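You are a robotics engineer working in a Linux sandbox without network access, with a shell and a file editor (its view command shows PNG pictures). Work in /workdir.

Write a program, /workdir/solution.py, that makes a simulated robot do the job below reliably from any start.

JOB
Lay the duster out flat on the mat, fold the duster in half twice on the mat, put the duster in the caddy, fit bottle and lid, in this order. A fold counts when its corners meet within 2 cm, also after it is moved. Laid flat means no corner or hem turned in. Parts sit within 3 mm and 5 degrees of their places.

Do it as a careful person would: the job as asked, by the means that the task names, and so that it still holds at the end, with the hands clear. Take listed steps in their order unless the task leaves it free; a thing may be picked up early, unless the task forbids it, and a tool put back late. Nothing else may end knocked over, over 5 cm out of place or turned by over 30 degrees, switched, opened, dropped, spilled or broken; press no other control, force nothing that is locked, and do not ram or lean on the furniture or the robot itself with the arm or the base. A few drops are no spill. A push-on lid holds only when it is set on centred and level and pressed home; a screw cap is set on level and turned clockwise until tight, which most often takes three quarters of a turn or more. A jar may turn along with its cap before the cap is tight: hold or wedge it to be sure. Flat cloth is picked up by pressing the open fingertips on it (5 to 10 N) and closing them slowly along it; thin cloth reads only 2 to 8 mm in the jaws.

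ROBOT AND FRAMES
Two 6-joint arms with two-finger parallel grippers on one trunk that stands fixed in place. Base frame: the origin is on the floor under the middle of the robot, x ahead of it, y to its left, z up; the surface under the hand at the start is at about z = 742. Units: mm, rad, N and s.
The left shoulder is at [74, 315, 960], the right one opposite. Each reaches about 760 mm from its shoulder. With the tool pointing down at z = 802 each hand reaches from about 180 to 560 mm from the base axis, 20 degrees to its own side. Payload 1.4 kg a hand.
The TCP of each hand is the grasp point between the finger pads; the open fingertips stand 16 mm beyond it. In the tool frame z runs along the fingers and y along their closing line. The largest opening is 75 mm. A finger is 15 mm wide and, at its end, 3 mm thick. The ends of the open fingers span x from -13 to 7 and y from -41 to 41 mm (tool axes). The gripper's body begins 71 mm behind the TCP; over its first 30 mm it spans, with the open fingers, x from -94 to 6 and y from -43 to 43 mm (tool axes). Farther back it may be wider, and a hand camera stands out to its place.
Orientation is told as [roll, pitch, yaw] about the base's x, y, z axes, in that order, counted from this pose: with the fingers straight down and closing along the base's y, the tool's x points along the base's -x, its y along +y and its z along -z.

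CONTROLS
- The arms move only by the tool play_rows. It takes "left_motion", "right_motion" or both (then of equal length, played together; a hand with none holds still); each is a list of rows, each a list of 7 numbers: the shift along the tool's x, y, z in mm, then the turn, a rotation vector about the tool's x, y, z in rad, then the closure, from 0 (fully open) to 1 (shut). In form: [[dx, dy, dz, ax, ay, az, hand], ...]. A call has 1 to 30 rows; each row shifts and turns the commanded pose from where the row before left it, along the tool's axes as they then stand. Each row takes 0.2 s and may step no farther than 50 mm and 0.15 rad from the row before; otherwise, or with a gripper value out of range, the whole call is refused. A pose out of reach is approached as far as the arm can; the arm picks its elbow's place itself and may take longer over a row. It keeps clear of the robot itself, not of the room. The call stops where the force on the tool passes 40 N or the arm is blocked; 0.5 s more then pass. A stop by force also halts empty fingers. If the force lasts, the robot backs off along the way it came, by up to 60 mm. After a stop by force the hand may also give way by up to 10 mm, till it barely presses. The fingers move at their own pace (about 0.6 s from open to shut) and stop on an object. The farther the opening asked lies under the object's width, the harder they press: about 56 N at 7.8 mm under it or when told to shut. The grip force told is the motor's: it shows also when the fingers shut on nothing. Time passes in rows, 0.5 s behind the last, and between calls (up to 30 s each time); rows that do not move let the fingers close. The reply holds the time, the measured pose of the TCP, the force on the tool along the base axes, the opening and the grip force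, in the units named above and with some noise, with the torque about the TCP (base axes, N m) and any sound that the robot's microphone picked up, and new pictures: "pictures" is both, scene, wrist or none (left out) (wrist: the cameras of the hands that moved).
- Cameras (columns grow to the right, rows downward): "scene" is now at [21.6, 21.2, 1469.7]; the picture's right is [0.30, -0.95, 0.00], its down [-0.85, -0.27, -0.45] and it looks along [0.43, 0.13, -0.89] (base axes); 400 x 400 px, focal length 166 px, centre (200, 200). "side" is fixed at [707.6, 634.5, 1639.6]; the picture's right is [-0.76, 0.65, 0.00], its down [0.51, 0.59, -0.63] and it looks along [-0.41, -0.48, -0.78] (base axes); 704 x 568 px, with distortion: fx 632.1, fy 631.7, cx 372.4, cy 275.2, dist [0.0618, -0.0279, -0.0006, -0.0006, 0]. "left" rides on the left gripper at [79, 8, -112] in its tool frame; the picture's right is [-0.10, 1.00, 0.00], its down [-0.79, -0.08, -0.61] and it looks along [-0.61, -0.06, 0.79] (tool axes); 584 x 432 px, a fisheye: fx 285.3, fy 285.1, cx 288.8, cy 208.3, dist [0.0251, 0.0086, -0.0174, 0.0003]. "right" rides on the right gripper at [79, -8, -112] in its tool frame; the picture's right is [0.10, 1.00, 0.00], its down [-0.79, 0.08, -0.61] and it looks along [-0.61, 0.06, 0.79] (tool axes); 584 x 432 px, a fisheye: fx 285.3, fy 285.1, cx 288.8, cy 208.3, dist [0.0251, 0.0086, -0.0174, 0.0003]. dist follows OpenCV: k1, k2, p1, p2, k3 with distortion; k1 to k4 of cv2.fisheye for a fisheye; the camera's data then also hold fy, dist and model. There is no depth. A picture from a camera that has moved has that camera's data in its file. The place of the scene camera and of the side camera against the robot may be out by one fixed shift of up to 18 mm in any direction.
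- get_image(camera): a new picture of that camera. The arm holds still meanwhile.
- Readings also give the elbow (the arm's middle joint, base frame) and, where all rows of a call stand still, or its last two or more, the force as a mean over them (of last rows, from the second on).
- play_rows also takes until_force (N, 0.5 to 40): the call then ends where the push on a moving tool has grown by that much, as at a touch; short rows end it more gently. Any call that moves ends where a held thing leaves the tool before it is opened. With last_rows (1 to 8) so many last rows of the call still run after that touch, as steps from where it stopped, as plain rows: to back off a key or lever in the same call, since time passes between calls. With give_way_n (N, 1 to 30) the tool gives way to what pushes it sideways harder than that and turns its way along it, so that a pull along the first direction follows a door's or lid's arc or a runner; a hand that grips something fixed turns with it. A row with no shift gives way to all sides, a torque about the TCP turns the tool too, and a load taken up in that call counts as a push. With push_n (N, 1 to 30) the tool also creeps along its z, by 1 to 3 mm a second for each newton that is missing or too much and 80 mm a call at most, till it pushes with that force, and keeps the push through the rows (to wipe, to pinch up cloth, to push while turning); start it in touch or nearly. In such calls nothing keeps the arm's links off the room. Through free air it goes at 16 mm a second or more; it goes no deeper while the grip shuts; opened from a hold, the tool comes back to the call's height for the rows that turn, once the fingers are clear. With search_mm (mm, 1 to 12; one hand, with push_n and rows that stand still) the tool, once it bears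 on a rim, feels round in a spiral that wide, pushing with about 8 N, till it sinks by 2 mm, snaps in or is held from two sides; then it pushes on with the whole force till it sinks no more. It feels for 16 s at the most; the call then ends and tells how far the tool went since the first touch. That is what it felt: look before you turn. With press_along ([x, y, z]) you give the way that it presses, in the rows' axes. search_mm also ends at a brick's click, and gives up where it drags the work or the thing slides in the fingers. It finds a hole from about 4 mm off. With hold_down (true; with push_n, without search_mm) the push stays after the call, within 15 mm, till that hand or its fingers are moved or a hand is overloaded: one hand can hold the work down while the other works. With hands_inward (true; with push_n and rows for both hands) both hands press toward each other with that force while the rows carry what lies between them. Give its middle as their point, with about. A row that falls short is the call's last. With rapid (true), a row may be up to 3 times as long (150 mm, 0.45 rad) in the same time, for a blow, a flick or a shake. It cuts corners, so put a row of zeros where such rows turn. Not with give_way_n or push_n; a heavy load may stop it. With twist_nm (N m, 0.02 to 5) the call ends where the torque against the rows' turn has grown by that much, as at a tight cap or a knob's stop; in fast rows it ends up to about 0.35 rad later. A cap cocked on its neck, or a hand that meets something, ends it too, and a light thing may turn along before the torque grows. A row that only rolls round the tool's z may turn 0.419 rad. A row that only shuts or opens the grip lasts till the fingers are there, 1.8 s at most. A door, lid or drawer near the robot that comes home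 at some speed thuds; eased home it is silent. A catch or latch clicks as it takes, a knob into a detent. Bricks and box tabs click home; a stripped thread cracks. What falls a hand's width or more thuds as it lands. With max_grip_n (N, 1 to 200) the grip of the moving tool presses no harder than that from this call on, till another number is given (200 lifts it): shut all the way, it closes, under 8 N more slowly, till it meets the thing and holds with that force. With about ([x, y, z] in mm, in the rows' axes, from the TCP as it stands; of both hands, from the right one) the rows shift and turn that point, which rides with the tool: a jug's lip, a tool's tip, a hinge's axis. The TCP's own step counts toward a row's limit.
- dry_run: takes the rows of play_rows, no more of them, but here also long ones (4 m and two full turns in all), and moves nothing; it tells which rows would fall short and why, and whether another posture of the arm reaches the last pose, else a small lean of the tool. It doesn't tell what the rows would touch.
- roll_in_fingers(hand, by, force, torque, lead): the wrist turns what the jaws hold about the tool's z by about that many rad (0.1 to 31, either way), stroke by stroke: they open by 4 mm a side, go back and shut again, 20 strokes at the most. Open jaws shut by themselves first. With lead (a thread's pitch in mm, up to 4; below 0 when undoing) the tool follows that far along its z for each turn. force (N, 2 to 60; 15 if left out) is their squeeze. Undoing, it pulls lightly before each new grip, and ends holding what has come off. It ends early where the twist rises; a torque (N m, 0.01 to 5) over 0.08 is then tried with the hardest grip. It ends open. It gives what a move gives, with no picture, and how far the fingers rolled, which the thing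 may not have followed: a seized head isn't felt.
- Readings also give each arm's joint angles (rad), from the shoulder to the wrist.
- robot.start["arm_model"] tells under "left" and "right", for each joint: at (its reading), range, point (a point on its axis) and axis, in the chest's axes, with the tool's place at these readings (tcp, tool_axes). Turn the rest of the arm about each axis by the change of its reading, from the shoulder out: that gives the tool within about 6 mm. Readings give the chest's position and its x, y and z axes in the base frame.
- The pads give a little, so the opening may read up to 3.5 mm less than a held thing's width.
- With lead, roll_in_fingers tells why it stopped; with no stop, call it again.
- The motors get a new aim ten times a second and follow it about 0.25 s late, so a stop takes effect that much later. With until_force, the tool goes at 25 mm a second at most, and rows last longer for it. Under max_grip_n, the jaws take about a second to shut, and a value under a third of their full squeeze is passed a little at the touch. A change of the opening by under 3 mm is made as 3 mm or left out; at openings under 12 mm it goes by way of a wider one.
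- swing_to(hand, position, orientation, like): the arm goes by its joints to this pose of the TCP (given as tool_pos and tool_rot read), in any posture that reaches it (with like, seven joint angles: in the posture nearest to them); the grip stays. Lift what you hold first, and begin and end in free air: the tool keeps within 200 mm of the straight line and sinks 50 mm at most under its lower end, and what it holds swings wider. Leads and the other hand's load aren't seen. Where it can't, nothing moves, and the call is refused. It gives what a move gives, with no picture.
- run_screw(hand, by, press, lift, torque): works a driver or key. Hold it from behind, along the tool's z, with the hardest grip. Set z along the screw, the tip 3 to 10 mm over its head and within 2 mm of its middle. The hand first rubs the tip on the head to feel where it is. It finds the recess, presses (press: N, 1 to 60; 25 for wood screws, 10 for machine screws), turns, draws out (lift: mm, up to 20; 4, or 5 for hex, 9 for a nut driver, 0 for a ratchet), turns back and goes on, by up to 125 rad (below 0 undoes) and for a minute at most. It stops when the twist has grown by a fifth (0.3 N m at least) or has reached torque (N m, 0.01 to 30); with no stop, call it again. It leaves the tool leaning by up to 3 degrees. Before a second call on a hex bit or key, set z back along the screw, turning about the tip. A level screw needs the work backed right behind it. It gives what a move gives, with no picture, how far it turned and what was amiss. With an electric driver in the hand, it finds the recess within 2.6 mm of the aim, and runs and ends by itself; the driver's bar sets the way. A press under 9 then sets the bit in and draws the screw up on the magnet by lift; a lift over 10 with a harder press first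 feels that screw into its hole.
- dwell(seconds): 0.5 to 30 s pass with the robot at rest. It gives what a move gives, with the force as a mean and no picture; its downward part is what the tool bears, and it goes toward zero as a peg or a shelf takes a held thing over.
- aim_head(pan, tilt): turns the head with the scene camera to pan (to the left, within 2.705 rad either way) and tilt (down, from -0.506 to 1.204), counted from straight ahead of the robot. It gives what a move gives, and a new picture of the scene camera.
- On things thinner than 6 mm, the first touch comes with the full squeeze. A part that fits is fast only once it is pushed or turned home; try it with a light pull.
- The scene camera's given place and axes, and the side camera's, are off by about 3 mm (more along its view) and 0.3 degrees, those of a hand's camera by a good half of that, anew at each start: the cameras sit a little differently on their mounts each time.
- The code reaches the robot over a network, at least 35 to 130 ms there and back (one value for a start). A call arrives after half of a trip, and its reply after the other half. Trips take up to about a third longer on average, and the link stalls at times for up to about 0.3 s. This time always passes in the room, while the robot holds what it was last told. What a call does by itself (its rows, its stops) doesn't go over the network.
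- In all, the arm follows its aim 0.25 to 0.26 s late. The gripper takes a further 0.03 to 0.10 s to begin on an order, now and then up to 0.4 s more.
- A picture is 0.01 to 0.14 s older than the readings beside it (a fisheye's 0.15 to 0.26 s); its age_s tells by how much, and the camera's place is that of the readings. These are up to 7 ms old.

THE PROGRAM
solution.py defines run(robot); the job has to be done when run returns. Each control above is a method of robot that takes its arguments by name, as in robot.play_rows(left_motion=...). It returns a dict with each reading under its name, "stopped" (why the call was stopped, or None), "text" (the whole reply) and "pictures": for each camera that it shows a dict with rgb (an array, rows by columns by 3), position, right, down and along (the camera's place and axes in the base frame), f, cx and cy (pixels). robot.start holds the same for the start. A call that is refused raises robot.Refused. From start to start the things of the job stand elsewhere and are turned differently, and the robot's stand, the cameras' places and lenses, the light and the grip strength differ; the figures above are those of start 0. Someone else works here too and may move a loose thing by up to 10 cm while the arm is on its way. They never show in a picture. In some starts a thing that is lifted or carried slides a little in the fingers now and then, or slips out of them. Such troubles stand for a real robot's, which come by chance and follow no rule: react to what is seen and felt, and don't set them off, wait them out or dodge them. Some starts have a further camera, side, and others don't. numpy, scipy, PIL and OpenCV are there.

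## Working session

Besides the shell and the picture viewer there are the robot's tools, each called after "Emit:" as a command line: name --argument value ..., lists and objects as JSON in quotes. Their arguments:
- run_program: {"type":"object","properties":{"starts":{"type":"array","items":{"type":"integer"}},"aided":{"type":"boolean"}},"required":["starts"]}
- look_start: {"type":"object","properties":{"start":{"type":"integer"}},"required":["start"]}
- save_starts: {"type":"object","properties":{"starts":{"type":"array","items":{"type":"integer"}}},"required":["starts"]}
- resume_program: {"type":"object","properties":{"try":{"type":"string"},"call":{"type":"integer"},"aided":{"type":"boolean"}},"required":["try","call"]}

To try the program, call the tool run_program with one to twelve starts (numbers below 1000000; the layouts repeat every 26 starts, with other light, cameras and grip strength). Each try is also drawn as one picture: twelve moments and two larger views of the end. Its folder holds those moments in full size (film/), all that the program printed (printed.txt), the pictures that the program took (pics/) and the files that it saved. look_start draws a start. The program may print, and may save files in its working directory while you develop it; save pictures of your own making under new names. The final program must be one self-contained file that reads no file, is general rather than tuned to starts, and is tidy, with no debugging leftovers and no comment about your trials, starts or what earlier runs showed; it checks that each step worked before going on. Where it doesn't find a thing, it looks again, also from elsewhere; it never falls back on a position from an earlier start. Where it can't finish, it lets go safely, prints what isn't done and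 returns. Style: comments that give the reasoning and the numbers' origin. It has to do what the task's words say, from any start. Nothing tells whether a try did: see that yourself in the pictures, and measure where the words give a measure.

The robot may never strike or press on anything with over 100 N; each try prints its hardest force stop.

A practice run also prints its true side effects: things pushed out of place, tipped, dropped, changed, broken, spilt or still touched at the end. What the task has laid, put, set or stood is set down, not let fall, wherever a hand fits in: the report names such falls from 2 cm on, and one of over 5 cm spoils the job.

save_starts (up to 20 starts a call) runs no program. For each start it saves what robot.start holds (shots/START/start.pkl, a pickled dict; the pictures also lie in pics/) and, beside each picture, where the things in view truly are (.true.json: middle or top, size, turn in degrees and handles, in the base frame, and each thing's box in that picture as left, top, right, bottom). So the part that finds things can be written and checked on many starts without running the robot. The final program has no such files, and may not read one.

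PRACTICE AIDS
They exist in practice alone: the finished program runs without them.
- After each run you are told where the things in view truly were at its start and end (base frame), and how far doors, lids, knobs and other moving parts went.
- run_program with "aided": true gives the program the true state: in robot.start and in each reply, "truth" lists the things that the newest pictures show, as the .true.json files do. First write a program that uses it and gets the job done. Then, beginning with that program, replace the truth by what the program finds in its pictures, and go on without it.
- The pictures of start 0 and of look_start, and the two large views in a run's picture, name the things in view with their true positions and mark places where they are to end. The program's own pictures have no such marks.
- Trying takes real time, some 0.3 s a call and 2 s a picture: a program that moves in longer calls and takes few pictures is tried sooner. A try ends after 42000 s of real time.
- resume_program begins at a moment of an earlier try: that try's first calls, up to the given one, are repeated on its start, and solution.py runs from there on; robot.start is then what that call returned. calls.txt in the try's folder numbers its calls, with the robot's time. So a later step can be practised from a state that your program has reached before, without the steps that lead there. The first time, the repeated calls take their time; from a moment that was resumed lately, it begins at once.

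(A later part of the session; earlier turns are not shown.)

```bash
cd /workdir; cat src/p08_opening.py
```

```text
# ----------------------------------------------------------------------------
# Opening the duster out
# ----------------------------------------------------------------------------

def work_square(rig):
    """Where the duster is laid out: well on the mat, and as near both arms as that allows."""
    return Square(rig.floor.nearest((410, 0), DUSTER / 2 + 22), rig.floor.yaw, DUSTER / 2)


def shake(rig, hands):
    """Flaps the hanging duster to and fro; folds that only friction keeps fall open."""
    dev_look(rig, [], 'unshaken') #DEV
    beats = [(-35, 70), (35, 0), (-35, 70), (35, 0), (-35, 70), (0, 0)]
    rig.follow({hand: [rig.arms[hand].stance.moved(at(ahead * rig.floor.axes[0], up)).pose(hand)
                       for ahead, up in np.repeat(beats, 2, axis=0)] for hand in hands}, still=3, rapid=True)
    dev_look(rig, [], 'shaken') #DEV


def draw_out(rig, hand):
    """Lifts the duster by one hand and trails it across the mat, ending low and still holding it."""
    floor, stance = rig.floor, rig.arms[hand].stance
    near, wide = max(floor.local(np.array([310.0, 0.0]))[0], -150), SIDE[hand] * (floor.half[1] - 30)
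    start, end, middle = floor.place((near + 150, -wide)), floor.place((near, wide)), work_square(rig).centre
    park(rig, [OTHER[hand]])

    def over(place, height, yaw, most=1.8, pitch=0.0):
        return {hand: Stance(at(place, MAT_Z + height), wrist_yaw(hand, place, yaw, most), pitch)}

    # It is lifted over the middle of the mat, where a slip does no harm. Its diagonal is 417 mm.
    rig.line((over((stance.tips[:2] + middle) / 2, 200, stance.yaw), 35), (over(middle, 425, stance.yaw, 0.8), 40))
    if hand in holding(rig):
        if DEV.get('shake'): shake(rig, [hand]) #DEV
        back = heading(start - end)
        rig.line((over(start, 425, back, 0.3), 40), still=1)
        # At the end the hand leans away from the duster, to make room for the other.
        rig.line((over(start + 100 * unit(end - start), 385, back, 0.5), 30), (over(end, 70, back, 1.0, 0.6), 30))


class Spreading(TwoHands):
    """The way in which both hands, from these stances, lift the duster, stretch it and lay it down.

    `overhang` tells how far the held hem is beyond each hand's jaws."""

    TOP = DUSTER + 20

    def __init__(self, rig, stances, body, grips=None):
        super().__init__(stances)
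        self.rig, self.floor = rig, rig.floor
        self.twist = wrap(self.floor.yaw + np.pi / 2 - self.line)
        # The held hem is drawn away from the robot or toward it, whichever keeps the same
        # face up: turning the duster over would twist the corners in the jaws.
        self.way = 1 if cross2(along(self.line), body - self.middle) > -25 else -1
        self.overhang = dict.fromkeys(SIDE, 20.0)
        if grips:
            out = -self.way * left_of(unit((grips["left"].spot.tip - grips["right"].spot.tip)[:2]))
            self.overhang = {hand: np.clip(grip.overhang(out), 10, 62) for hand, grip in grips.items()}
        beyond = np.mean([*self.overhang.values()])
        # Along the mat: the duster ends 22 mm inside its edge, or where the hands can still stand upright.
        # A run of 400 mm drags the free hem 100 mm, as far as the arms' reach and the leaflet allow.
        origin = self.floor.local(np.zeros(2))[0]
        edge = self.floor.half[0] - 22
        self.end = self.way * np.clip(self.way * (origin + 395) + 130, DUSTER - edge - beyond, edge - beyond)
        self.start = np.clip(self.end - 400 * self.way, origin + 200, min(MAT_HALF + 15, origin + 720))
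        self.hang = np.clip(self.start, origin + 300, origin + 480)
        self.length = DUSTER - beyond

    def over(self, middle, height, twist, width):
        """Hands that are near each other lean apart."""
        inward = -0.6 * ramp(width, 280, 170) * along(self.line + twist)
        return {hand: stance.swung(SIDE[hand] * inward) for hand, stance in super().over(middle, height, twist, width).items()}

    def hold_at(self, ahead, height, width):
        """The hold so far along the mat; a wide one moves toward the mat's middle."""
        play = max(self.floor.half[1] - 22 - max(width, DUSTER) / 2, 0)
        middle = self.floor.place((ahead, np.clip(self.floor.local(np.zeros(2))[1], -play, play)))
        return self.over(middle, height, self.twist, width)

    def lift(self):
        width = max(self.width - 12, min(self.width, 220), 160)
        top = self.hold_at(self.hang, self.TOP, width)
        centre = (top["left"].tips + top["right"].tips)[:2] / 2
        return [(self.over(self.middle + (centre - self.middle) * share, height, share * self.twist, width), 35)
                for share, height in ((0.1, 120), (0.4, 220), (0.8, 290))] + [(top, 35)]

    def landing(self, width):
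        """The stances at the end, and how far the hands must turn against the duster to have them."""
        ends, cost = self.hold_at(self.end, 3, width), 0.0
        for hand, stance in ends.items():
            stance = stance.moved(at(self.way * (DUSTER - self.length - self.overhang[hand]) * self.floor.axes[0], 0))
            found = stances_at(self.rig, hand, stance.tips, [stance.yaw], [stance.pitch] if width < 220 else PITCHES)
            ends[hand] = found[0][1] if found else stance
            cost += abs(wrap(ends[hand].yaw - bearing(hand, stance.tips)) - self.yaw(hand, stance.tips, self.twist)) + (not found)
        if self.rig.path_clearance({hand: [stance.pose(hand)] for hand, stance in ends.items()}) < -5:
            return self.hold_at(self.end, 5, width), cost + 1
        return ends, cost

    def is_clear(self):
        return self.rig.path_clearance(straight(self.stances, self.lift())) > -5

    def stretch(self):
        """Parts the hands until the soft arms stay behind their command, and tells the width.

        While it is less than a hem's, they pull harder: a fold may be all that holds."""
        arms = self.rig.arms
        width = norm(arms["left"].stance.tips - arms["right"].stance.tips)
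        while width < DUSTER * np.sqrt(2) and len(holding(self.rig)) == 2:
            width += 22
            self.rig.line((self.hold_at(self.hang, self.TOP, width), 12), still=1)
            reached = norm(arms["left"].tips() - arms["right"].tips())
            say('stretch', width, reached, arms['left'].force, arms['right'].force) #DEV
            if width - reached > (13 if reached > 245 else 32):
                return max(reached - (4 if reached > 245 else 10), 150)
        return width

    def run(self):
        rig, way = self.rig, self.way
        rig.line(*self.lift())
        width = self.stretch()
        if len(holding(rig)) < 2:
            return
        if DEV.get('shake'): rig.line((self.hold_at(self.hang, self.TOP, width - 8), 12)); shake(rig, SIDE) #DEV
        dev_look(rig, [], 'hang') #DEV
        ends, cost = self.landing(width)
        back, out = at(-way * self.floor.axes[0], 0), at(self.floor.axes[1], 0)
        say('lay way', way, 'start', float(self.start), 'end', float(self.end), 'twist', self.twist, 'width', width, 'overhang', np.array([*self.overhang.values()]), 'cost', float(cost)) #DEV
        # The free hem meets the mat while the hands move on, so it trails instead of curling
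        # under. The hands land moving a little toward each other, so the corners trail too.
        rig.line((self.hold_at(self.start, self.length + 20, width), 30),
                 (self.hold_at(self.start + 120 * way, self.length - 45, width), 26),
                 ({hand: s.moved(45 * back + 28 * UP) for hand, s in ends.items()}, 30),
                 ({hand: s.moved(10 * back + 10 * UP) for hand, s in ends.items()}, 15),
                 ({hand: s.moved(-3 * SIDE[hand] * out) for hand, s in ends.items()}, 6))
        let_go(rig, SIDE)


def best_pair(rig, duster, least, style, pinched):
    """Grips for both hands on what is most likely one hem, or None if no pair is worth `least`.

    Once the duster lies fairly open, only a hem of full length has both its corners free. The
    corners that were `pinched` last are better left to hang and trail, which smooths them."""
    pairs, fairly_open = [], ramp(duster.spread, 0.55, 0.7)
    for i, a in enumerate(duster.corners[:5]):
        for b in duster.corners[i + 1:9]:
            length = norm(a.tip - b.tip)
            worth = a.quality * (0.35 + 0.65 * ramp(b.quality, 0, 0.8))
            worth *= 0.3 + 0.7 * ramp(duster.bulge(a.tip, b.tip), 30, 12)
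            worth *= 0.15 + 0.85 * ramp(length, 170 + 65 * fairly_open, 265 + 18 * fairly_open) * ramp(length, 330, 307)
            worth *= (1 - 0.15 * fairly_open) ** sum(norm(c.tip[:2] - place[:2]) < 75 for c in (a, b) for place in pinched)
            if worth > least and 200 < length < 370:
                pairs += [(worth, a, b), (worth, b, a)]
    best = least, None
    for worth, left, right in sorted(pairs, key=lambda p: -p[0]):
        if worth <= best[0] or left.tip[1] < right.tip[1] - 110:
            continue
        choices = [{"left": a, "right": b} for a in spot_grips(rig, "left", left, style, (right.tip - left.tip)[:2])[:7]
                   for b in spot_grips(rig, "right", right, style, (left.tip - right.tip)[:2])[:7]]
        for grips in sorted(choices, key=lambda grips: grips["left"].cost + grips["right"].cost)[:18]:
            spreading = Spreading(rig, {hand: grip.shut() for hand, grip in grips.items()}, duster.centre, grips)
            value = worth * np.exp(-0.1 * (grips["left"].cost + grips["right"].cost) - 0.06 * abs(spreading.twist))
            if value > best[0]:
                value *= np.exp(-0.25 * spreading.landing(260)[1])
            if value > best[0] and spreading.is_clear():
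                best = value, grips
    say('pair', best[0], least) #DEV
    return best[1]


def best_first_grip(rig, duster, style, hem):
    """One hand's grip on the likeliest corner, or on its longer hem; the hand on the mat's side trails it out more easily."""
    best = 0.0, None
    for corner in duster.corners[:6]:
        longer = int(np.argmax(corner.runs))
        spot = corner.hem_spot(longer, min(corner.runs[longer] - 25, 110)) if hem and corner.runs[longer] > 75 else corner
        for hand in SIDE:
            for grip in spot_grips(rig, hand, spot, style)[:1]:
                value = corner.quality * np.exp(-0.25 * grip.cost + SIDE[hand] * (rig.mat.centre[1] - 40) / 500)
                best = max(best, (value, {hand: grip}), key=lambda b: b[0])
    return best[1]


def best_second_grip(rig, hand, duster, style):
    """The free hand's grip on the trailed-out duster: the held corner's neighbour, if that shows.

    The opposite corner would give two stacked triangles, so a point on one of its hems is taken instead.
    If the duster is still a lump, its far end will do, as the stretch opens it."""
    held, best = rig.arms[OTHER[hand]].stance, (0.0, None)
    end = duster.border[np.argmax(np.linalg.norm(duster.border - held.tips[:2], axis=1))]
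    spots = [(0.03, Spot(end, unit(end - held.tips[:2]), duster.eye))]
    for corner in duster.corners[:8]:
        length = norm(corner.tip - held.tips)
        if length > 335:
            spots.append((0.15 * corner.quality, corner))
            spots += [(corner.quality * (0.3 + 0.6 * ramp(run, 75, 155)), corner.hem_spot(hem, min(run - 25, 130)))
                      for hem, run in enumerate(corner.runs) if run >= 75]
        elif length > 130:
            neighbour = ramp(length, 215, 245) * ramp(length, 305, 280)
            spots.append((corner.quality * (0.2 + 0.4 * ramp(length, 130, 205) + 1.6 * neighbour), corner))
    for worth, spot in sorted(spots, key=lambda s: -s[0]):
        for grip in spot_grips(rig, hand, spot, style)[:8] if worth > best[0] else []:
            if Spreading(rig, {hand: grip.shut(), OTHER[hand]: held}, duster.centre).is_clear():
                best = max(best, (worth * np.exp(-0.15 * grip.cost), {hand: grip}), key=lambda b: b[0])
                break
    say('second', best[0], [(round(float(w), 2), int(norm(s.tip - held.tips))) for w, s in spots]) #DEV
    return best[1]


def spread_once(rig, duster, stuck, style, pinched):
    """One round of opening the duster out. Every round tends to free more of its hem and corners."""
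    best = duster.corners[0].quality if duster.corners else 0
    least = max(best * (0.2 - 0.17 * ramp(duster.spread, 0.4, 0.8)), 0.02)
    grips = None if stuck else best_pair(rig, duster, least, style, pinched)
    if grips is None:
        grips = best_first_grip(rig, duster, style, hem=stuck % 2 == 0 and stuck > 0)
        if grips is None:
            raise Failed("no corner of the duster is in reach")
        park(rig, [hand for hand in SIDE if hand not in grips])
    hands = take_hold(rig, grips, style)
    if len(hands) == 1:
        draw_out(rig, hands[0])
        free = OTHER[hands[0]]
        if hands[0] in holding(rig):
            duster = survey(rig, [free], Square(work_square(rig).place((-20, 30 * SIDE[free])), 0, 150), 380)
            grips = best_second_grip(rig, free, duster, style)
            if grips is not None:
                take_hold(rig, grips, style)
    if len(holding(rig)) == 2:
        grips = {hand: arm.grip for hand, arm in rig.arms.items()} if len(hands) == 2 else None
        Spreading(rig, {hand: arm.stance for hand, arm in rig.arms.items()}, duster.centre, grips).run()
    for hand in holding(rig):
        # With one hand left on it, it is trailed out and set down rather than dropped.
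        if rig.arms[hand].stance.tips[2] > MAT_Z + 100:
            draw_out(rig, hand)
        rig.line(({hand: rig.arms[hand].stance.raised_to(MAT_Z + 6)}, 18))
        let_go(rig, [hand])


def lies_flat(duster, mat):
    """A corner that is turned in falls short of the outline's rectangle; a turned-in hem or a pleat shortens a side."""
    box = duster.rectangle(mat.axes[0])
    stray = box.outside(duster.border)
    short = max(norm(c) - ((duster.border - box.centre) @ unit(c)).max() for c in box.corners() - box.centre)
    say('flat?', 2 * box.half, 'stray', float(stray.min()), float(stray.max()), 'short', float(short), 'out', float(mat.outside(duster.border).max()), 'yaw', box.yaw) #DEV
    return (not duster.unseen and 2 * box.half.min() > DUSTER - 11 and short < 8 and -12 < stray.min() and stray.max() < 9
            and mat.outside(duster.border).max() < 0)


def flatten(rig, rounds=14):
    """Opens the duster out until it lies flat on the mat, and returns how it lies."""
    work, before, stuck, pinched = work_square(rig), 0.0, 0, []
    for number in range(rounds):
        try:
            duster = survey(rig, SIDE, Square(work.centre, work.yaw, work.half + 30))
            style = 0
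            if dev_round(rig, duster): return duster #DEV
            style = DEV['style'] #DEV
            if lies_flat(duster, rig.mat):
                return duster
            # A round that opened nothing would only repeat itself: two layers were pinched as one.
            failed = duster.spread < min(before + 0.03, 0.62)
            stuck, before = stuck + failed, 0.0 if failed else duster.spread
            spread_once(rig, duster, stuck * failed, style, pinched)
            pinched = [arm.tips() for arm in rig.arms.values()]
        except Failed as failure:
            print("while opening out the duster:", failure)
            say('FAILED', failure) #DEV
            retreat(rig)
    raise Failed("the duster does not lie flat")
```

```bash
cd /workdir; cat src/p09_folding.py src/p11_main.py src/dev.py e6.py
```

```text
# ----------------------------------------------------------------------------
# Folding the duster and putting it away
#
# A fold is draped: the duster is pinched on its middle line and lifted, so
# that its halves hang against each other, and is then laid down trailing.
# ----------------------------------------------------------------------------

FOLD_BITE = 44.0
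NEAR_PITCH = 0.6    # hands that face each other like this come within 80 mm
HANG = DUSTER / 2 - FOLD_BITE / 2       # what hangs below the jaws


class Drape(TwoHands):
    """The way in which both hands lift the duster by a fold and lay it down around `centre`.

    It is drawn toward the heading `slant` if `side` is 1, and the other way if it is -1."""

    def __init__(self, rig, stances, centre, slant, side):
        super().__init__(stances)
        self.rig, self.centre, self.slant, self.side = rig, centre, slant, side
        self.twist, self.way, across = wrap(slant + np.pi / 2 - self.line), side * along(slant), along(slant + np.pi / 2)
        self.end = centre + (HANG - DUSTER / 4) * self.way
        # The run is as long as the room allows; what it has beyond HANG drags the hems straight.
        for self.run in range(240, 150, -10):
            self.start = self.end - self.run * self.way
            hems = self.start + np.outer((1, -1), across) * (self.width / 2 + 20)
            if rig.floor.outside(hems).max() < 20 and hems[:, 0].min() > 235:
                break

    def held(self, middle, height, share=1.0, swing=0.0):
        return {hand: Stance(s.tips, s.yaw, self.stances[hand].pitch, self.stances[hand].roll).swung(-swing * self.way)
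                for hand, s in self.over(middle, height, share * self.twist, self.width + 2).items()}

    def lifting(self):
        return [(self.held(self.middle, height, 0), 16) for height in (90, HANG + 40)]

    def laying(self):
        swing = DEV.get('swing', 0.0)
        return [(self.held(self.middle + share * (self.start - self.middle), HANG + 30, share), 24) for share in (0.33, 0.67, 1)] + \
            [(self.held(self.start + 70 * self.way, HANG - 20), 20), (self.held(self.end - 35 * self.way, 26, 1, swing), 20),
             (self.held(self.end, 13, 1, swing), 12)]

    def cost(self):
        """Of turning the hands against the cloth, leaning them, coming near things, and a short run."""
        cost = (240 - self.run) / 100
        for stances in (self.held(self.start, HANG + 30), self.held(self.end, 13)):
            leans = [stance.lean(hand) for hand, stance in stances.items()]
            if None in leans or min(body_gap(hand, inverse(hand, *s.leant(hand, lean))[0])
                                    for (hand, s), lean in zip(stances.items(), leans)) < 0:
                return np.inf
            cost += sum(leans) + max(-self.rig.path_clearance({hand: [s.pose(hand)] for hand, s in stances.items()}), 0) / 10
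            cost += sum(max(abs(self.yaw(hand, s.tips, self.twist)) - 1.8, 0) for hand, s in stances.items())
        return cost

    def perform(self):
        rig = self.rig
        say('drape', self.centre, 'twist', self.twist, 'way', self.way * 100, 'run', self.run, 'width', self.width, 'cost', float(self.cost())) #DEV
        rig.line(*self.lifting(), still=2)
        dev_look(rig, [], 'draped') #DEV
        if len(holding(rig)) < 2:
            raise Failed("the duster slipped out of the jaws")
        rig.line(*self.laying(), still=1)
        rig.settle(SIDE, tries=1)
        dev_look(rig, SIDE, 'laid') #DEV
        # The ridge that was in the jaws still stands; the rear finger tips it over forward.
        rig.grip(dict.fromkeys(SIDE, 26), still=1)
        if DEV.get('stand'): return rig.line((rig.shifted(SIDE, 30 * UP), 10), (rig.shifted(SIDE, 100 * UP), 30)) #DEV
        rig.line((rig.shifted(SIDE, at(42 * self.way, 0)), 10), (rig.shifted(SIDE, at(46 * self.way, 90)), 30))


def check_fold(rig, drape, size):
    """The folded duster's rectangle, its first axis toward the fold."""
    duster = survey(rig, SIDE, Square(drape.centre, heading(drape.way), np.array(size) / 2 + 25), 360)
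    box = duster.rectangle(drape.way)
    stray = box.outside(duster.border)
    dev_fold(rig, duster, box, stray) #DEV
    return box


def facing_grip(rig, hand, spot, inset, bite):
    """A grip across an edge of the strip, from outside and with the hand leaning outward; None if out of reach."""
    found = stances_at(rig, hand, at(spot.tip[:2] - inset * spot.out, MAT_Z), [heading(-spot.out)], [NEAR_PITCH])
    return Grip(spot, found[0][1], bite, np.zeros(2), found[0][0]) if found and found[0][0] < 1.2 else None


def strip_edges(strip):
    """For each hand the middle of the strip's long edge on its side, and which hand has the closed one."""
    closed = "left" if strip.axes[0][1] > 0 else "right"
    return {hand: Spot(strip.place((side * strip.half[0], 0)), side * strip.axes[0], at(strip.centre, 1100))
            for hand, side in ((closed, 1), (OTHER[closed], -1))}, closed


def second_drape(rig, stances):
    """It ends with the fold toward the caddy."""
    slant = TwoHands(stances).line - np.pi / 2
    drapes = [Drape(rig, stances, rig.floor.nearest((x, 0), 125), slant, -np.sign(np.sin(slant))) for x in (370, 400, 430)]
    return min(drapes, key=Drape.cost)


def strip_cost(rig, strip):
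    """How hard the second fold is to get at, even if the strip comes to lie a little off."""
    grips = [facing_grip(rig, hand, spot, 15, FOLD_BITE) for shift in ((0, 0), (15, 15), (15, -15))
             for hand, spot in strip_edges(Square(strip.centre + shift, strip.yaw, strip.half))[0].items()]
    return sum(2 if grip is None else grip.cost - 0.8 * NEAR_PITCH for grip in grips)


def plan_first_fold(rig, box, eye):
    """Grips on the middles of the side hems, and the drape from there.

    The strip is laid down aslant: only so can both hands get at its middle line for the second fold."""
    choices, best = {}, (np.inf, None, None)
    for hand, side in SIDE.items():
        spot = Spot(box.place((0, side * box.half[1])), side * box.axes[1], eye)
        grips = grips_at(rig, hand, spot, -15 * spot.out, box.axes[0], FOLD_BITE)
        choices[hand] = [next(g for g in grips if np.sign(g.stance.yaw) == way) for way in {np.sign(g.stance.yaw) for g in grips}]
    for slant in (-0.85, -1.0, -1.15, 0.85, 1.0, 1.15):
        extent = DUSTER / 2 * np.abs([np.sin(slant), np.cos(slant)]) + DUSTER / 4 * np.abs([np.cos(slant), np.sin(slant)])
        for wish in ((390, 0), (390, rig.floor.centre[1]), (430, 0)):
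            centre = rig.floor.nearest(wish, extent + 12)
            later = strip_cost(rig, Square(centre, rig.floor.yaw + slant, (DUSTER / 4, DUSTER / 2))) + 0.3 * (slant > 0)
            for left, right, side in product(choices["left"], choices["right"], (-1, 1)):
                cost = later + left.cost + right.cost + 0.1 * side
                if cost < best[0]:
                    drape = Drape(rig, {"left": left.stance, "right": right.stance}, centre, rig.floor.yaw + slant, side)
                    best = min(best, (cost + drape.cost(), {"left": left, "right": right}, drape), key=lambda b: b[0])
    if best[1] is None:
        raise Failed("the duster's hems are out of reach")
    return best[1:]


def fold_once(rig, duster):
    """Both hands fold the flat duster by the middles of its side hems."""
    grips, plan = plan_first_fold(rig, duster.rectangle(rig.floor.axes[0]), duster.eye)
    for _ in range(2):
        pinch(rig, grips)
        if len(holding(rig)) == 2:
            break
        rig.line((rig.shifted(grips, -28 * UP), 12))
        let_go(rig, SIDE, 0)
    else:
        raise Failed("the hands got no hold on the duster's hems")
    drape = Drape(rig, {hand: arm.stance for hand, arm in rig.arms.items()}, plan.centre, plan.slant, plan.side)
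    drape.perform()
    return check_fold(rig, drape, (DUSTER / 2, DUSTER))


def fold_again(rig, strip):
    """Folds the strip across its middle.

    A pinch takes only the top layer, except at the closed edge. So one hand lifts the strip
    there, which raises a ridge in both layers, and the other takes that near the open edge."""
    edges, first = strip_edges(strip)
    second = OTHER[first]
    grip = facing_grip(rig, first, edges[first], 8, FOLD_BITE)
    if grip is None:
        raise Failed("the folded duster is out of reach")
    park(rig, [second])
    if not pinch(rig, {first: grip}, lift=12):
        raise Failed("the hand got no hold on the folded duster")
    base, out = rig.arms[first].stance.raised_to(MAT_Z + 3), edges[second].out
    for height, inset, force, bite in DEV['tents']:
        shortening = 139 - np.sqrt(139**2 - height**2)
        rig.line(({first: base.moved(at(0.6 * shortening * out, height))}, 12), still=1)
        dev_look(rig, [first], 'tent') #DEV
        spot = Spot(edges[second].tip[:2] - 0.4 * shortening * out, out, edges[second].eye)
        grip = facing_grip(rig, second, spot, inset * (1 - shortening / 139), bite)
        if not inset: grip = min(grips_at(rig, second, spot, -16 * out, -out, 46, drawn=True, layers=2), key=lambda g: g.cost + ((rig.path_clearance({second: [g.shut().pose(second)]}) < -12) * 5), default=None) #DEV
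        if grip is None:
            raise Failed("the folded duster is out of reach")
        if not force: grip.stance = grip.stance.moved(6 * UP) #DEV
        say('TENT', height, inset, force, bite, 'gap', rig.path_clearance({second: [grip.shut().pose(second)]})) #DEV
        pinch(rig, {second: grip}, force, lift=25)
        dev_look(rig, [second], 'tent') #DEV
        if second in holding(rig) and rig.arms[second].width > 3.8 + SHUT:
            break
        rig.line((rig.shifted([second], -22 * UP), 12))
        let_go(rig, [second], 0)
    else:
        raise Failed("the hand got no hold on both layers")
    drape = second_drape(rig, {hand: arm.stance for hand, arm in rig.arms.items()})
    DEV['stand'] = DEV['carry'] == 2 #DEV
    drape.perform()
    return check_fold(rig, drape, (DUSTER / 2, DUSTER / 2))


def put_away(rig, packet):
    """Takes the folded duster by its last fold and trails it over the caddy's rim, which keeps its layers together."""
    park(rig, ["left"])
    locate_caddy(rig)
    hand, caddy = "right", rig.caddy
    spot = Spot(packet.place((packet.half[0], 0)), packet.axes[0], at(packet.centre, 1100))
    way = min([*caddy.axes, *-caddy.axes], key=lambda axis: axis[1])
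    twist, force = wrap(heading(way) - heading(spot.out)), PRESS
    choices = grips_at(rig, hand, spot, -10 * spot.out, left_of(spot.out), FOLD_BITE)
    if DEV['carry'] == 1: choices = grips_at(rig, hand, spot, -17 * spot.out, -spot.out, 50, drawn=True, layers=4) #DEV
    if DEV['carry'] == 2: choices, force = grips_at(rig, hand, spot, -8 * spot.out, -spot.out, 50), 3 #DEV
    grip = min(choices, key=lambda g: g.cost + 2 * max(abs(wrap(g.stance.yaw + twist)) - 1.6, 0), default=None)
    if grip is None or not pinch(rig, {hand: grip}, force, lift=20):
        raise Failed("the hand got no hold on the folded duster")
    stance, high = rig.arms[hand].stance, DEV['high']
    dev_look(rig, [hand], 'tent') #DEV

    def over(past, z):
        place = caddy.centre + (past - RIM_HALF) * way
        return {hand: Stance(at(place, z), wrist_yaw(hand, place, stance.yaw + twist))}

    rig.line((over(-110, (785 + high) / 2), 16), (over(-45, high), 16), still=1)
    dev_look(rig, [], 'carried') #DEV
    if hand not in holding(rig):
        raise Failed("the duster slipped out of the jaws")
    rig.line((over(50, high), 16), still=1)
    dev_look(rig, [], 'carried') #DEV
    rig.line((over(115, 800), 14), (over(146, 762), 10), still=1)
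    dev_look(rig, [hand], 'inside') #DEV
    rig.grip({hand: 30}, still=2)
    rig.line((over(146, 785), 8), (over(146, 870), 20))
    duster = Duster(look_at(rig, [hand], spread_over(caddy, 770), 330), caddy.centre, 150)
    box = duster.rectangle(caddy.axes[0])
    dev_fold(rig, duster, box, box.outside(duster.border)) #DEV


def run(robot):
    rig = Rig(robot)
    calibrate(rig)
    take_stock(rig)
    put_away(rig, fold_again(rig, fold_once(rig, flatten(rig))))
    for part in (Bottle, Lid):
        fit_part(rig, part)
    park(rig, SIDE)


# ---- development only ----
import pickle, os, time
DEV = dict(views=[], truth=None, t=0, calls=0, log=[], rig=None)
def say(*a):
    s = ' '.join(np.array2string(np.asarray(x), precision=1, suppress_small=True) if isinstance(x, np.ndarray) else ('%.2f' % x if isinstance(x, float) else str(x)) for x in a)
    with open('dev.txt', 'a') as f: f.write('[%d %.0fs] %s\n' % (DEV['calls'], DEV['t'], s))
class TimeUp(BaseException): pass
class Spy:
    def __init__(s, robot): s.r = robot; s.start = robot.start; s.Refused = robot.Refused; DEV['truth'] = robot.start.get('truth')
    def __getattr__(s, n):
        f = getattr(s.r, n)
        def g(**k):
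            if DEV['t'] > DEV.get('limit', 1e9): raise TimeUp()
            r = f(**k); DEV['calls'] += 1; DEV['t'] = r.get('t', DEV['t'])
            if r.get('truth'):
                old = {t['name'] + ('T' if 'top' in t else ''): t for t in DEV['truth'] or []}
                old.update({t['name'] + ('T' if 'top' in t else ''): t for t in r['truth']}); DEV['truth'] = list(old.values())
            if r.get('stopped'): say('STOPPED', r['stopped'], '|', r.get('text','')[:0])
            if 'sound' in r.get('text', '') or 'heard' in r.get('text', ''): say('SOUND', [l for l in r['text'].split('\n') if 'sound' in l or 'heard' in l])
            return r
        return g
def truth(name, top=False):
    for t in DEV['truth'] or []:
        if t['name'] == name and ('top' in t) == top: return t
def keep(view, label=''):
    d = {k: (np.packbits(v) if k == 'covered' else v) for k, v in view.__dict__.items() if k not in ('smooth', 'share', 'rgb')}
    os.makedirs('views', exist_ok=True); n = len(DEV['views']); DEV['views'].append(0)
    cv2.imwrite('views/%03d.png' % n, view.rgb[:, :, ::-1])
    pickle.dump((d, label, DEV['truth'], DEV['calls'], DEV['rig'] and DEV['rig'].mat and DEV['rig'].mat.__dict__), open('views/%03d.pkl' % n, 'wb'))
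    du = truth('duster')
    say('view', n, label, getattr(view, 'hand', ''), getattr(view, 'support', ''), *([view.surprise * [1, 1, 1, 57, 57, 57]] if hasattr(view, 'surprise') else []), *([np.array(du['own_corners']).astype(int).tolist(), du['lies_open']] if du else []))
    return view
_look = Rig.look
def _look2(self, hand, *a, **k):
    DEV['rig'] = self
    import sys
    v=_look(self, hand, *a, **k); v.hand=hand; v.width=self.arms[hand].width
    return keep(v, sys._getframe(1).f_code.co_name.replace('<listcomp>','look_at'))
Rig.look = _look2
def side_view(rig, label='side'):
    if 'side' in rig.robot.start['pictures']: return keep(View(rig.robot.get_image(camera='side')['pictures']['side']), label)
def _flat(o):
    if isinstance(o, Spy): return None
    if type(o).__name__ in globals() and hasattr(o, '__dict__'): return ('__obj__', type(o).__name__, _flat(o.__dict__))
    if isinstance(o, dict): return {k: _flat(v) for k, v in o.items()}
    if isinstance(o, (list, tuple)): return type(o)(_flat(v) for v in o)
    return o
def _unflat(o):
    if isinstance(o, tuple) and len(o) == 3 and isinstance(o[0], str) and o[0] == '__obj__':
        x = object.__new__(globals()[o[1]]); x.__dict__.update(_unflat(o[2])); return x
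    if isinstance(o, dict): return {k: _unflat(v) for k, v in o.items()}
    if isinstance(o, (list, tuple)): return type(o)(_unflat(v) for v in o)
    return o
def save_state(obj, name):
    pickle.dump((_flat(obj), DEV['truth']), open('state_%s.pkl' % name, 'wb')); say('STATE', name)
def load_state(path, robot):
    obj, DEV['truth'] = pickle.load(open(path, 'rb')); obj = _unflat(obj); getattr(obj, 'rig', obj).robot = robot; return obj
try: DEV['var']=int(os.getcwd().split('start')[-1].split('_')[0])
except Exception: DEV['var']=0
def offset(rig):
    return at(rig.mat.centre-np.array(truth('mat',True)['top'][:2]),0)
def own(rig):
    return np.array(truth('duster')['own_corners'])+offset(rig)
def dev_pinch(rig,grips,shifts):
    for h,g in grips.items():
        c=g.spot; d=np.linalg.norm(own(rig)[:,:2]-c.tip[:2]-shifts[h][:2],axis=1) if truth('duster') else np.zeros(1)
        say('PINCH',h,type(c).__name__,c.tip,'q',float(getattr(c,'quality',0)),'angle',float(getattr(c,'angle',0)),'own',int(d.argmin()),float(d.min()),'bite',g.bite,'draw',g.draw,'cost',float(g.cost),'yaw',int(np.degrees(wrap(g.stance.yaw))),'pitch',g.stance.pitch,'shift',shifts[h],'err',rig.arms[h].tips()-g.stance.tips-shifts[h],'F',rig.arms[h].force)
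def dev_look(rig,hands,label):
    if not DEV.get('looks',1): return
    for h in hands:
        v=View(rig.robot.get_image(camera=h)['pictures'][h]); a=rig.arms[h]; a.calibration.correct(v,a.read,a.q,a.lag(),None); v.hand=h; v.width=a.width
        keep(v,label); say('  tips',h,a.tips(),'w',a.width)
    if label in ('hang','draped','carried','inside','tent','shaken','unshaken') and not side_view(rig,label+'_side'):
        keep(View(rig.robot.get_image(camera='scene')['pictures']['scene']),label+'_scene')
def gaps(rig):
    c=own(rig); return np.array([np.linalg.norm(c[i]-c[j]) for i,j in ((0,1),(1,2),(2,3),(3,0),(0,2),(1,3))])
def dev_fold(rig,duster,box,stray):
    say('FOLD size',2*box.half,'at',box.centre,'yaw',box.yaw,'stray',float(stray.min()),float(stray.max()),'spread',duster.spread,*(['gaps',gaps(rig),'top',truth('duster')['top_z'],'open',truth('duster')['lies_open']] if truth('duster') else []))
def dev_part(rig,hand,part):
    rig.look(hand,learn=False); dev_parts(rig)
def dev_parts(rig):
    if truth('caddy'):
        c=Square(truth('caddy',True)['top'],np.radians(truth('caddy',True)['yaw']+90),0)
        say('  TRUE', *[x for n in ('polish bottle','caddy lid') for x in (n,c.local(truth(n)['centre']),truth(n)['foot_top_z'],truth(n)['yaw'],truth(n)['tilt'])],'caddy',truth('caddy')['centre'],truth('caddy')['yaw'])
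def dev_round(rig,duster):
    n=DEV['round']=DEV.get('round',-1)+1
    DEV['style']=(DEV['var']+n)%3; du=truth('duster')
    say('ROUND',n,'spread',duster.spread,*(['true',du['lies_open'],'top',du['top_z'],'gaps',gaps(rig)] if du else []),'unseen',duster.unseen,[round(float(c.quality),2) for c in duster.corners[:6]], 'style',DEV['style'])
    return DEV.get('stop',lambda d:False)(duster)
def run(robot):
    robot=Spy(robot); rig=Rig(robot); DEV['limit']=470; DEV['edge']=DEV['var']%2
    try:
        calibrate(rig); DEV['rig']=rig; take_stock(rig)
        DEV['stop']=lambda d: DEV['t']>290 or (DEV['t']>235 and d.spread>.85)
        try:
            d=flatten(rig); say('FLATTEN ENDED',d.spread)
            if d.spread>.75:
                s=fold_once(rig,d); say('DONE fold1'); p=fold_again(rig,s); say('DONE fold2'); put_away(rig,p); say('DONE away')
        except Failed as e: say('FAILED cloth',e); retreat(rig)
        DEV['limit']=DEV['t']+300
        for part in (Bottle,Lid):
            try: fit_part(rig,part); say('DONE',part.name)
            except Failed as e: say('GAVE UP',e)
            dev_parts(rig)
        park(rig,SIDE)
    except TimeUp: say('TIME UP')
```

```bash
cd /workdir; cat mock.py t32.py t29.py
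```

```text
"""Kinematic stand-in for smoke tests: python3 mock.py START"""
import sys,os,pickle,json,glob,runpy,numpy as np,cv2
from scipy.spatial.transform import Rotation
import lib
from lib import *
class Refused(Exception): pass
class Mock:
    Refused=Refused
    def __init__(s,n):
        s.start=pickle.load(open(f'/workdir/shots/{n}/start.pkl','rb')); s.t=0; s.T={}
        for f in glob.glob(f'/workdir/shots/{n}/pics/*.true.json'):
            j=json.load(open(f)); j=j if isinstance(j,list) else [v for v in j.values() if isinstance(v,list)][0]
            for t in j: s.T[t['name']+('T' if 'top' in t else '')]=t
        s.start['truth']=list(s.T.values()); s.mat=Square(s.T['matT']['top'],0,210)
        s.pose={h:(np.array(s.start[h+'_tool_pos']),Rotation.from_euler('xyz',s.start[h+'_tool_rot']).as_matrix()@FINGERS_DOWN) for h in SIDE}
        s.w={h:75. for h in SIDE}; s.held={h:False for h in SIDE}; s.scene=s.start['pictures']['scene']; s.k=0
        c=np.array(s.T['duster']['centre'][:2]); w=s.mat.nearest((430,0),165)
        s.shapes=[c+np.array([(-60,-60),(10,-110),(60,-30),(50,70),(-10,100),(-60,40)]),
                  w+np.array([(150,-150),(150,150),(-20,60),(-150,-150)]), w+np.array([(150,-150),(150,150),(-80,150),(-150,60),(-150,-150)]),
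                  w+np.array([(150,-150),(150,150),(-150,150),(-150,-150)]), w+np.array([(0,-150),(0,150),(-150,150),(-150,-150)]),w+np.array([(0,-150),(0,0),(-150,0),(-150,-150)]),w+np.array([(0,0),(0,1),(1,0)])]
        s.poly=s.shapes[0]; s.part={}
    def reply(s,**k):
        r=dict(t=s.t,stopped=None,text='',pictures={},truth=list(s.T.values()))
        for h in SIDE:
            p,R=s.pose[h]; r[h+'_tool_pos']=p.tolist(); r[h+'_tool_rot']=Rotation.from_matrix(R@FINGERS_DOWN).as_euler('xyz').tolist(); r[h+'_width']=s.w[h]; r[h+'_force']=[0,0,0]
        if all(s.held.values()) and s.pose['left'][0][2]>1000:
            d=s.pose['left'][0]-s.pose['right'][0]; over=max(norm(d)-275,0)/2
            for h in SIDE: r[h+'_tool_pos']=(s.pose[h][0]-SIDE[h]*unit(d)*over).tolist()
        r.update(k); return r
    def play_rows(s,**k):
        for h in SIDE:
            rows=k.get(h+'_motion')
            if not rows: continue
            assert len(rows)<=30
            for r in rows:
                assert norm(r[:3])<=50 and norm(r[3:6])<=.15 and 0<=r[6]<=1,r
                p,R=s.pose[h]; s.pose[h]=p+R@r[:3],R@turn(r[3:6]); w=75*(1-r[6])
                if w<1 and s.w[h]>2 and p[2]<790: s.held[h]=True
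                if w>5 and s.held[h]:
                    s.held[h]=False
                    if not any(s.held.values()): s.k=min(s.k+1,len(s.shapes)-1); s.poly=s.shapes[s.k]
                s.w[h]=max(w,1.6*s.held[h])
                for n,hz,ww in (('polish bottle',16,31),('caddy lid',17,32)):
                    c=np.array(s.T[n]['centre'])+hz*UP
                    if w<ww and (s.part.get(h)==n or norm(c-s.pose[h][0])<14):
                        s.part[h]=n; s.w[h]=ww; s.held[h]=False; s.T[n]['centre']=(s.pose[h][0]-hz*UP).tolist()
                    elif s.part.get(h)==n: s.part[h]=None; s.T[n]['centre'][2]=742+(52 if hz==16 else 20)
            n=len(rows)
        s.t+=.2*n+.6
        if sum(s.held.values())==1 and s.k==0 and s.t>0:
            h=[h for h in SIDE if s.held[h]][0]; p=s.pose[h][0][:2]; d=unit(s.mat.centre+(0,0)-p); e=np.array([-d[1],d[0]])
            if abs(s.mat.local(p)[1])>170: s.poly=np.array([p,p+d*260+e*75,p+d*390,p+d*290-e*50])
        return s.reply()
    def render(s,pic,hand=None):
        pic=dict(pic); v=View(pic); H,W=v.rgb.shape[:2]; uv=np.stack(np.meshgrid(np.arange(W),np.arange(H)),-1)
        P=v.on_plane(uv.reshape(-1,2),742); im=np.full((H*W,3),(150,155,160),np.float32)
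        o=s.mat.outside(P); a=np.clip(.5-o/1.5,0,1)[:,None]; im=im*(1-a)+a*np.array((50,90,150))
        m=np.zeros((2000,2000),np.uint8); cv2.fillPoly(m,[np.round((s.poly+(0,400))*2).astype(np.int32)[:,::-1].copy()],1)
        P=v.on_plane(uv.reshape(-1,2),744); I=np.clip(np.round((P[:,:2]+(0,400))*2),0,1999).astype(int); im[m[I[:,0],I[:,1]]>0]=(200,180,40)
        im=im.reshape(H,W,3)
        if hand: im[behind_gripper(uv,s.w[hand])]=40
        pic['rgb']=im.astype(np.uint8); return pic
    def get_image(s,camera):
        if camera=='side': raise Refused()
        if camera=='scene': return s.reply(pictures={'scene':s.render(s.scene)})
        pic=dict(s.start['pictures'][camera]); off,M=hand_camera(camera); p,R=s.pose[camera]; A=R@M
        pic.update(position=p+R@off,right=A[:,0],down=A[:,1],along=A[:,2])
        return s.reply(pictures={camera:s.render(pic,camera)})
    def dwell(s,seconds): s.t+=seconds; return s.reply()
    def aim_head(s,pan,tilt):
        A=turn(pan*UP)@turn([0,tilt,0])@np.array([[0,0,1],[-1,0,0],[0,-1,0]]); s.scene=dict(s.scene,right=A[:,0],down=A[:,1],along=A[:,2]); s.t+=1
        return s.get_image('scene')
if __name__=='__main__':
    n=int(sys.argv[1]); d=f'/tmp/mock_start{n}'; os.system(f'rm -rf {d}; mkdir {d}'); m=Mock(n); os.chdir(d)
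    G={'__name__':'sol'}; exec(compile(open('/workdir/solution.py').read(),'/workdir/solution.py','exec'),G)
    def fake(n,hz):
        def f(view,*a,**k):
            t=m.T[n]; return at(t['centre'],741 if t['centre'][2]<800 else t['centre'][2]-hz), turn(np.radians(t['yaw'])*UP)
        return f
    for P,n,hz in ((G['Lid'],'caddy lid',20),(G['Bottle'],'polish bottle',52)):
        P.find=P.find_near=staticmethod(fake(n,hz)); P.is_home=staticmethod(lambda *a:True); P.caddy_under=staticmethod(lambda v,p,c:c)
    G['find_caddy']=lambda *a:G['Square'](m.T['caddyT']['top'],np.radians(m.T['caddyT']['yaw']+90),96.3)
    G['run'](m); print(sys.argv[1],'ended',m.t)
from t29 import *
import lib,time
lib.DEV={}
for m in [(380.0, -50.0), (380.0, 0.0), (380.0, 100.0), (380.0, 150.0), (430.0, -50.0), (430.0, 50.0),  (430.0, 150.0), (480.0, 0.0), (480.0, 50.0), (480.0, 150.0), (530.0, 100.0), (530.0, 150.0)]:
  for left in (210,175)[:1+(m[0]>450)]:
    rig=fake(m); mat=rig.mat; rig.floor=Square(mat.place((0,(left-210)/2)),0,(210,(left+210)/2)); box=work_square(rig); t=time.time()
    g,d=plan_first_fold(rig,box,None)
    strip=Square(d.centre,heading(d.way),(74,147)); e,c=strip_edges(strip)
    g2={h:facing_grip(rig,h,sp,8 if h==c else 30,44) for h,sp in e.items()}
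    print(m,left,[(round(x.stance.yaw,1),round(x.stance.pitch,1)) for x in g.values()],'c',d.centre.round(),'tw %.2f'%d.twist,'way',d.way.round(1),'run',d.run,'cost %.2f'%d.cost(),'pc %.0f'%rig.path_clearance(straight(d.stances,d.lifting()+d.laying())),'%.1fs'%(time.time()-t),end=' | ')
    if None in g2.values(): print('NO'); continue
    d=second_drape(rig,{h:x.stance for h,x in g2.items()})
    print(c,[round(x.cost,1) for x in g2.values()],d.centre.round(),d.way.round(1),d.run,'%.2f'%d.cost(),'pc %.0f'%rig.path_clearance(straight(d.stances,d.lifting()+d.laying())))
from lib import *
import json,glob
class A: pass
def fake(mat):
    rig=object.__new__(Rig); rig.mat=Square(mat,0,210); rig.room={'caddy':(Square(np.array(mat)+(-40,-345),0,100),795.)}
    rig.room.update(leaflet_boxes(rig.mat,210)); rig.arms={}
    for h in SIDE:
        a=A(); a.goal=rest_stance(h).pose(h); rig.arms[h]=a
    return rig
if __name__=='__main__':
  mats=[]
  for n in range(26):
    for f in glob.glob(f'shots/{n}/pics/*scene*.true.json'):
        mats+=[tuple(t['top'][:2]) for t in json.load(open(f))['things'] if t['name']=='mat']
  print(sorted(set(mats)))
  for m in sorted(set(mats)):
    rig=fake(m); c=rig.mat.nearest((400,0),170); out=[]
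    for far in SIDE:
        near=OTHER[far]
        f=stances_at(rig,far,at(c+(133,0),742),[0]); n=stances_at(rig,near,at(c-(133,0),742),[0])
        if not f or not n: out.append(f'{far}: none {len(f)} {len(n)}'); continue
        f,n=f[0][1],n[0][1]
        cl=[rig.clearance({far:inverse(far,*f.moved((0,dy,dz)).pose(far))[0],near:inverse(near,*n.moved((0,dy,dz)).pose(near))[0]}) for dy,dz in((0,0),(-120,150),(120,150),(-60,10),(60,10))]
        ln=[f.moved((0,dy,dz)).lean(far) for dy,dz in((-120,150),(120,150),(-60,10),(60,10))]
        out.append(f'{far[0]} far yaw {f.yaw:.2f} p {f.pitch:.2f} | near yaw {n.yaw:.2f} p {n.pitch:.2f} | cl {np.round(cl)} lean {[None if l is None else round(l,2) for l in ln]}')
    print(m,c); [print('    ',o) for o in out]
```

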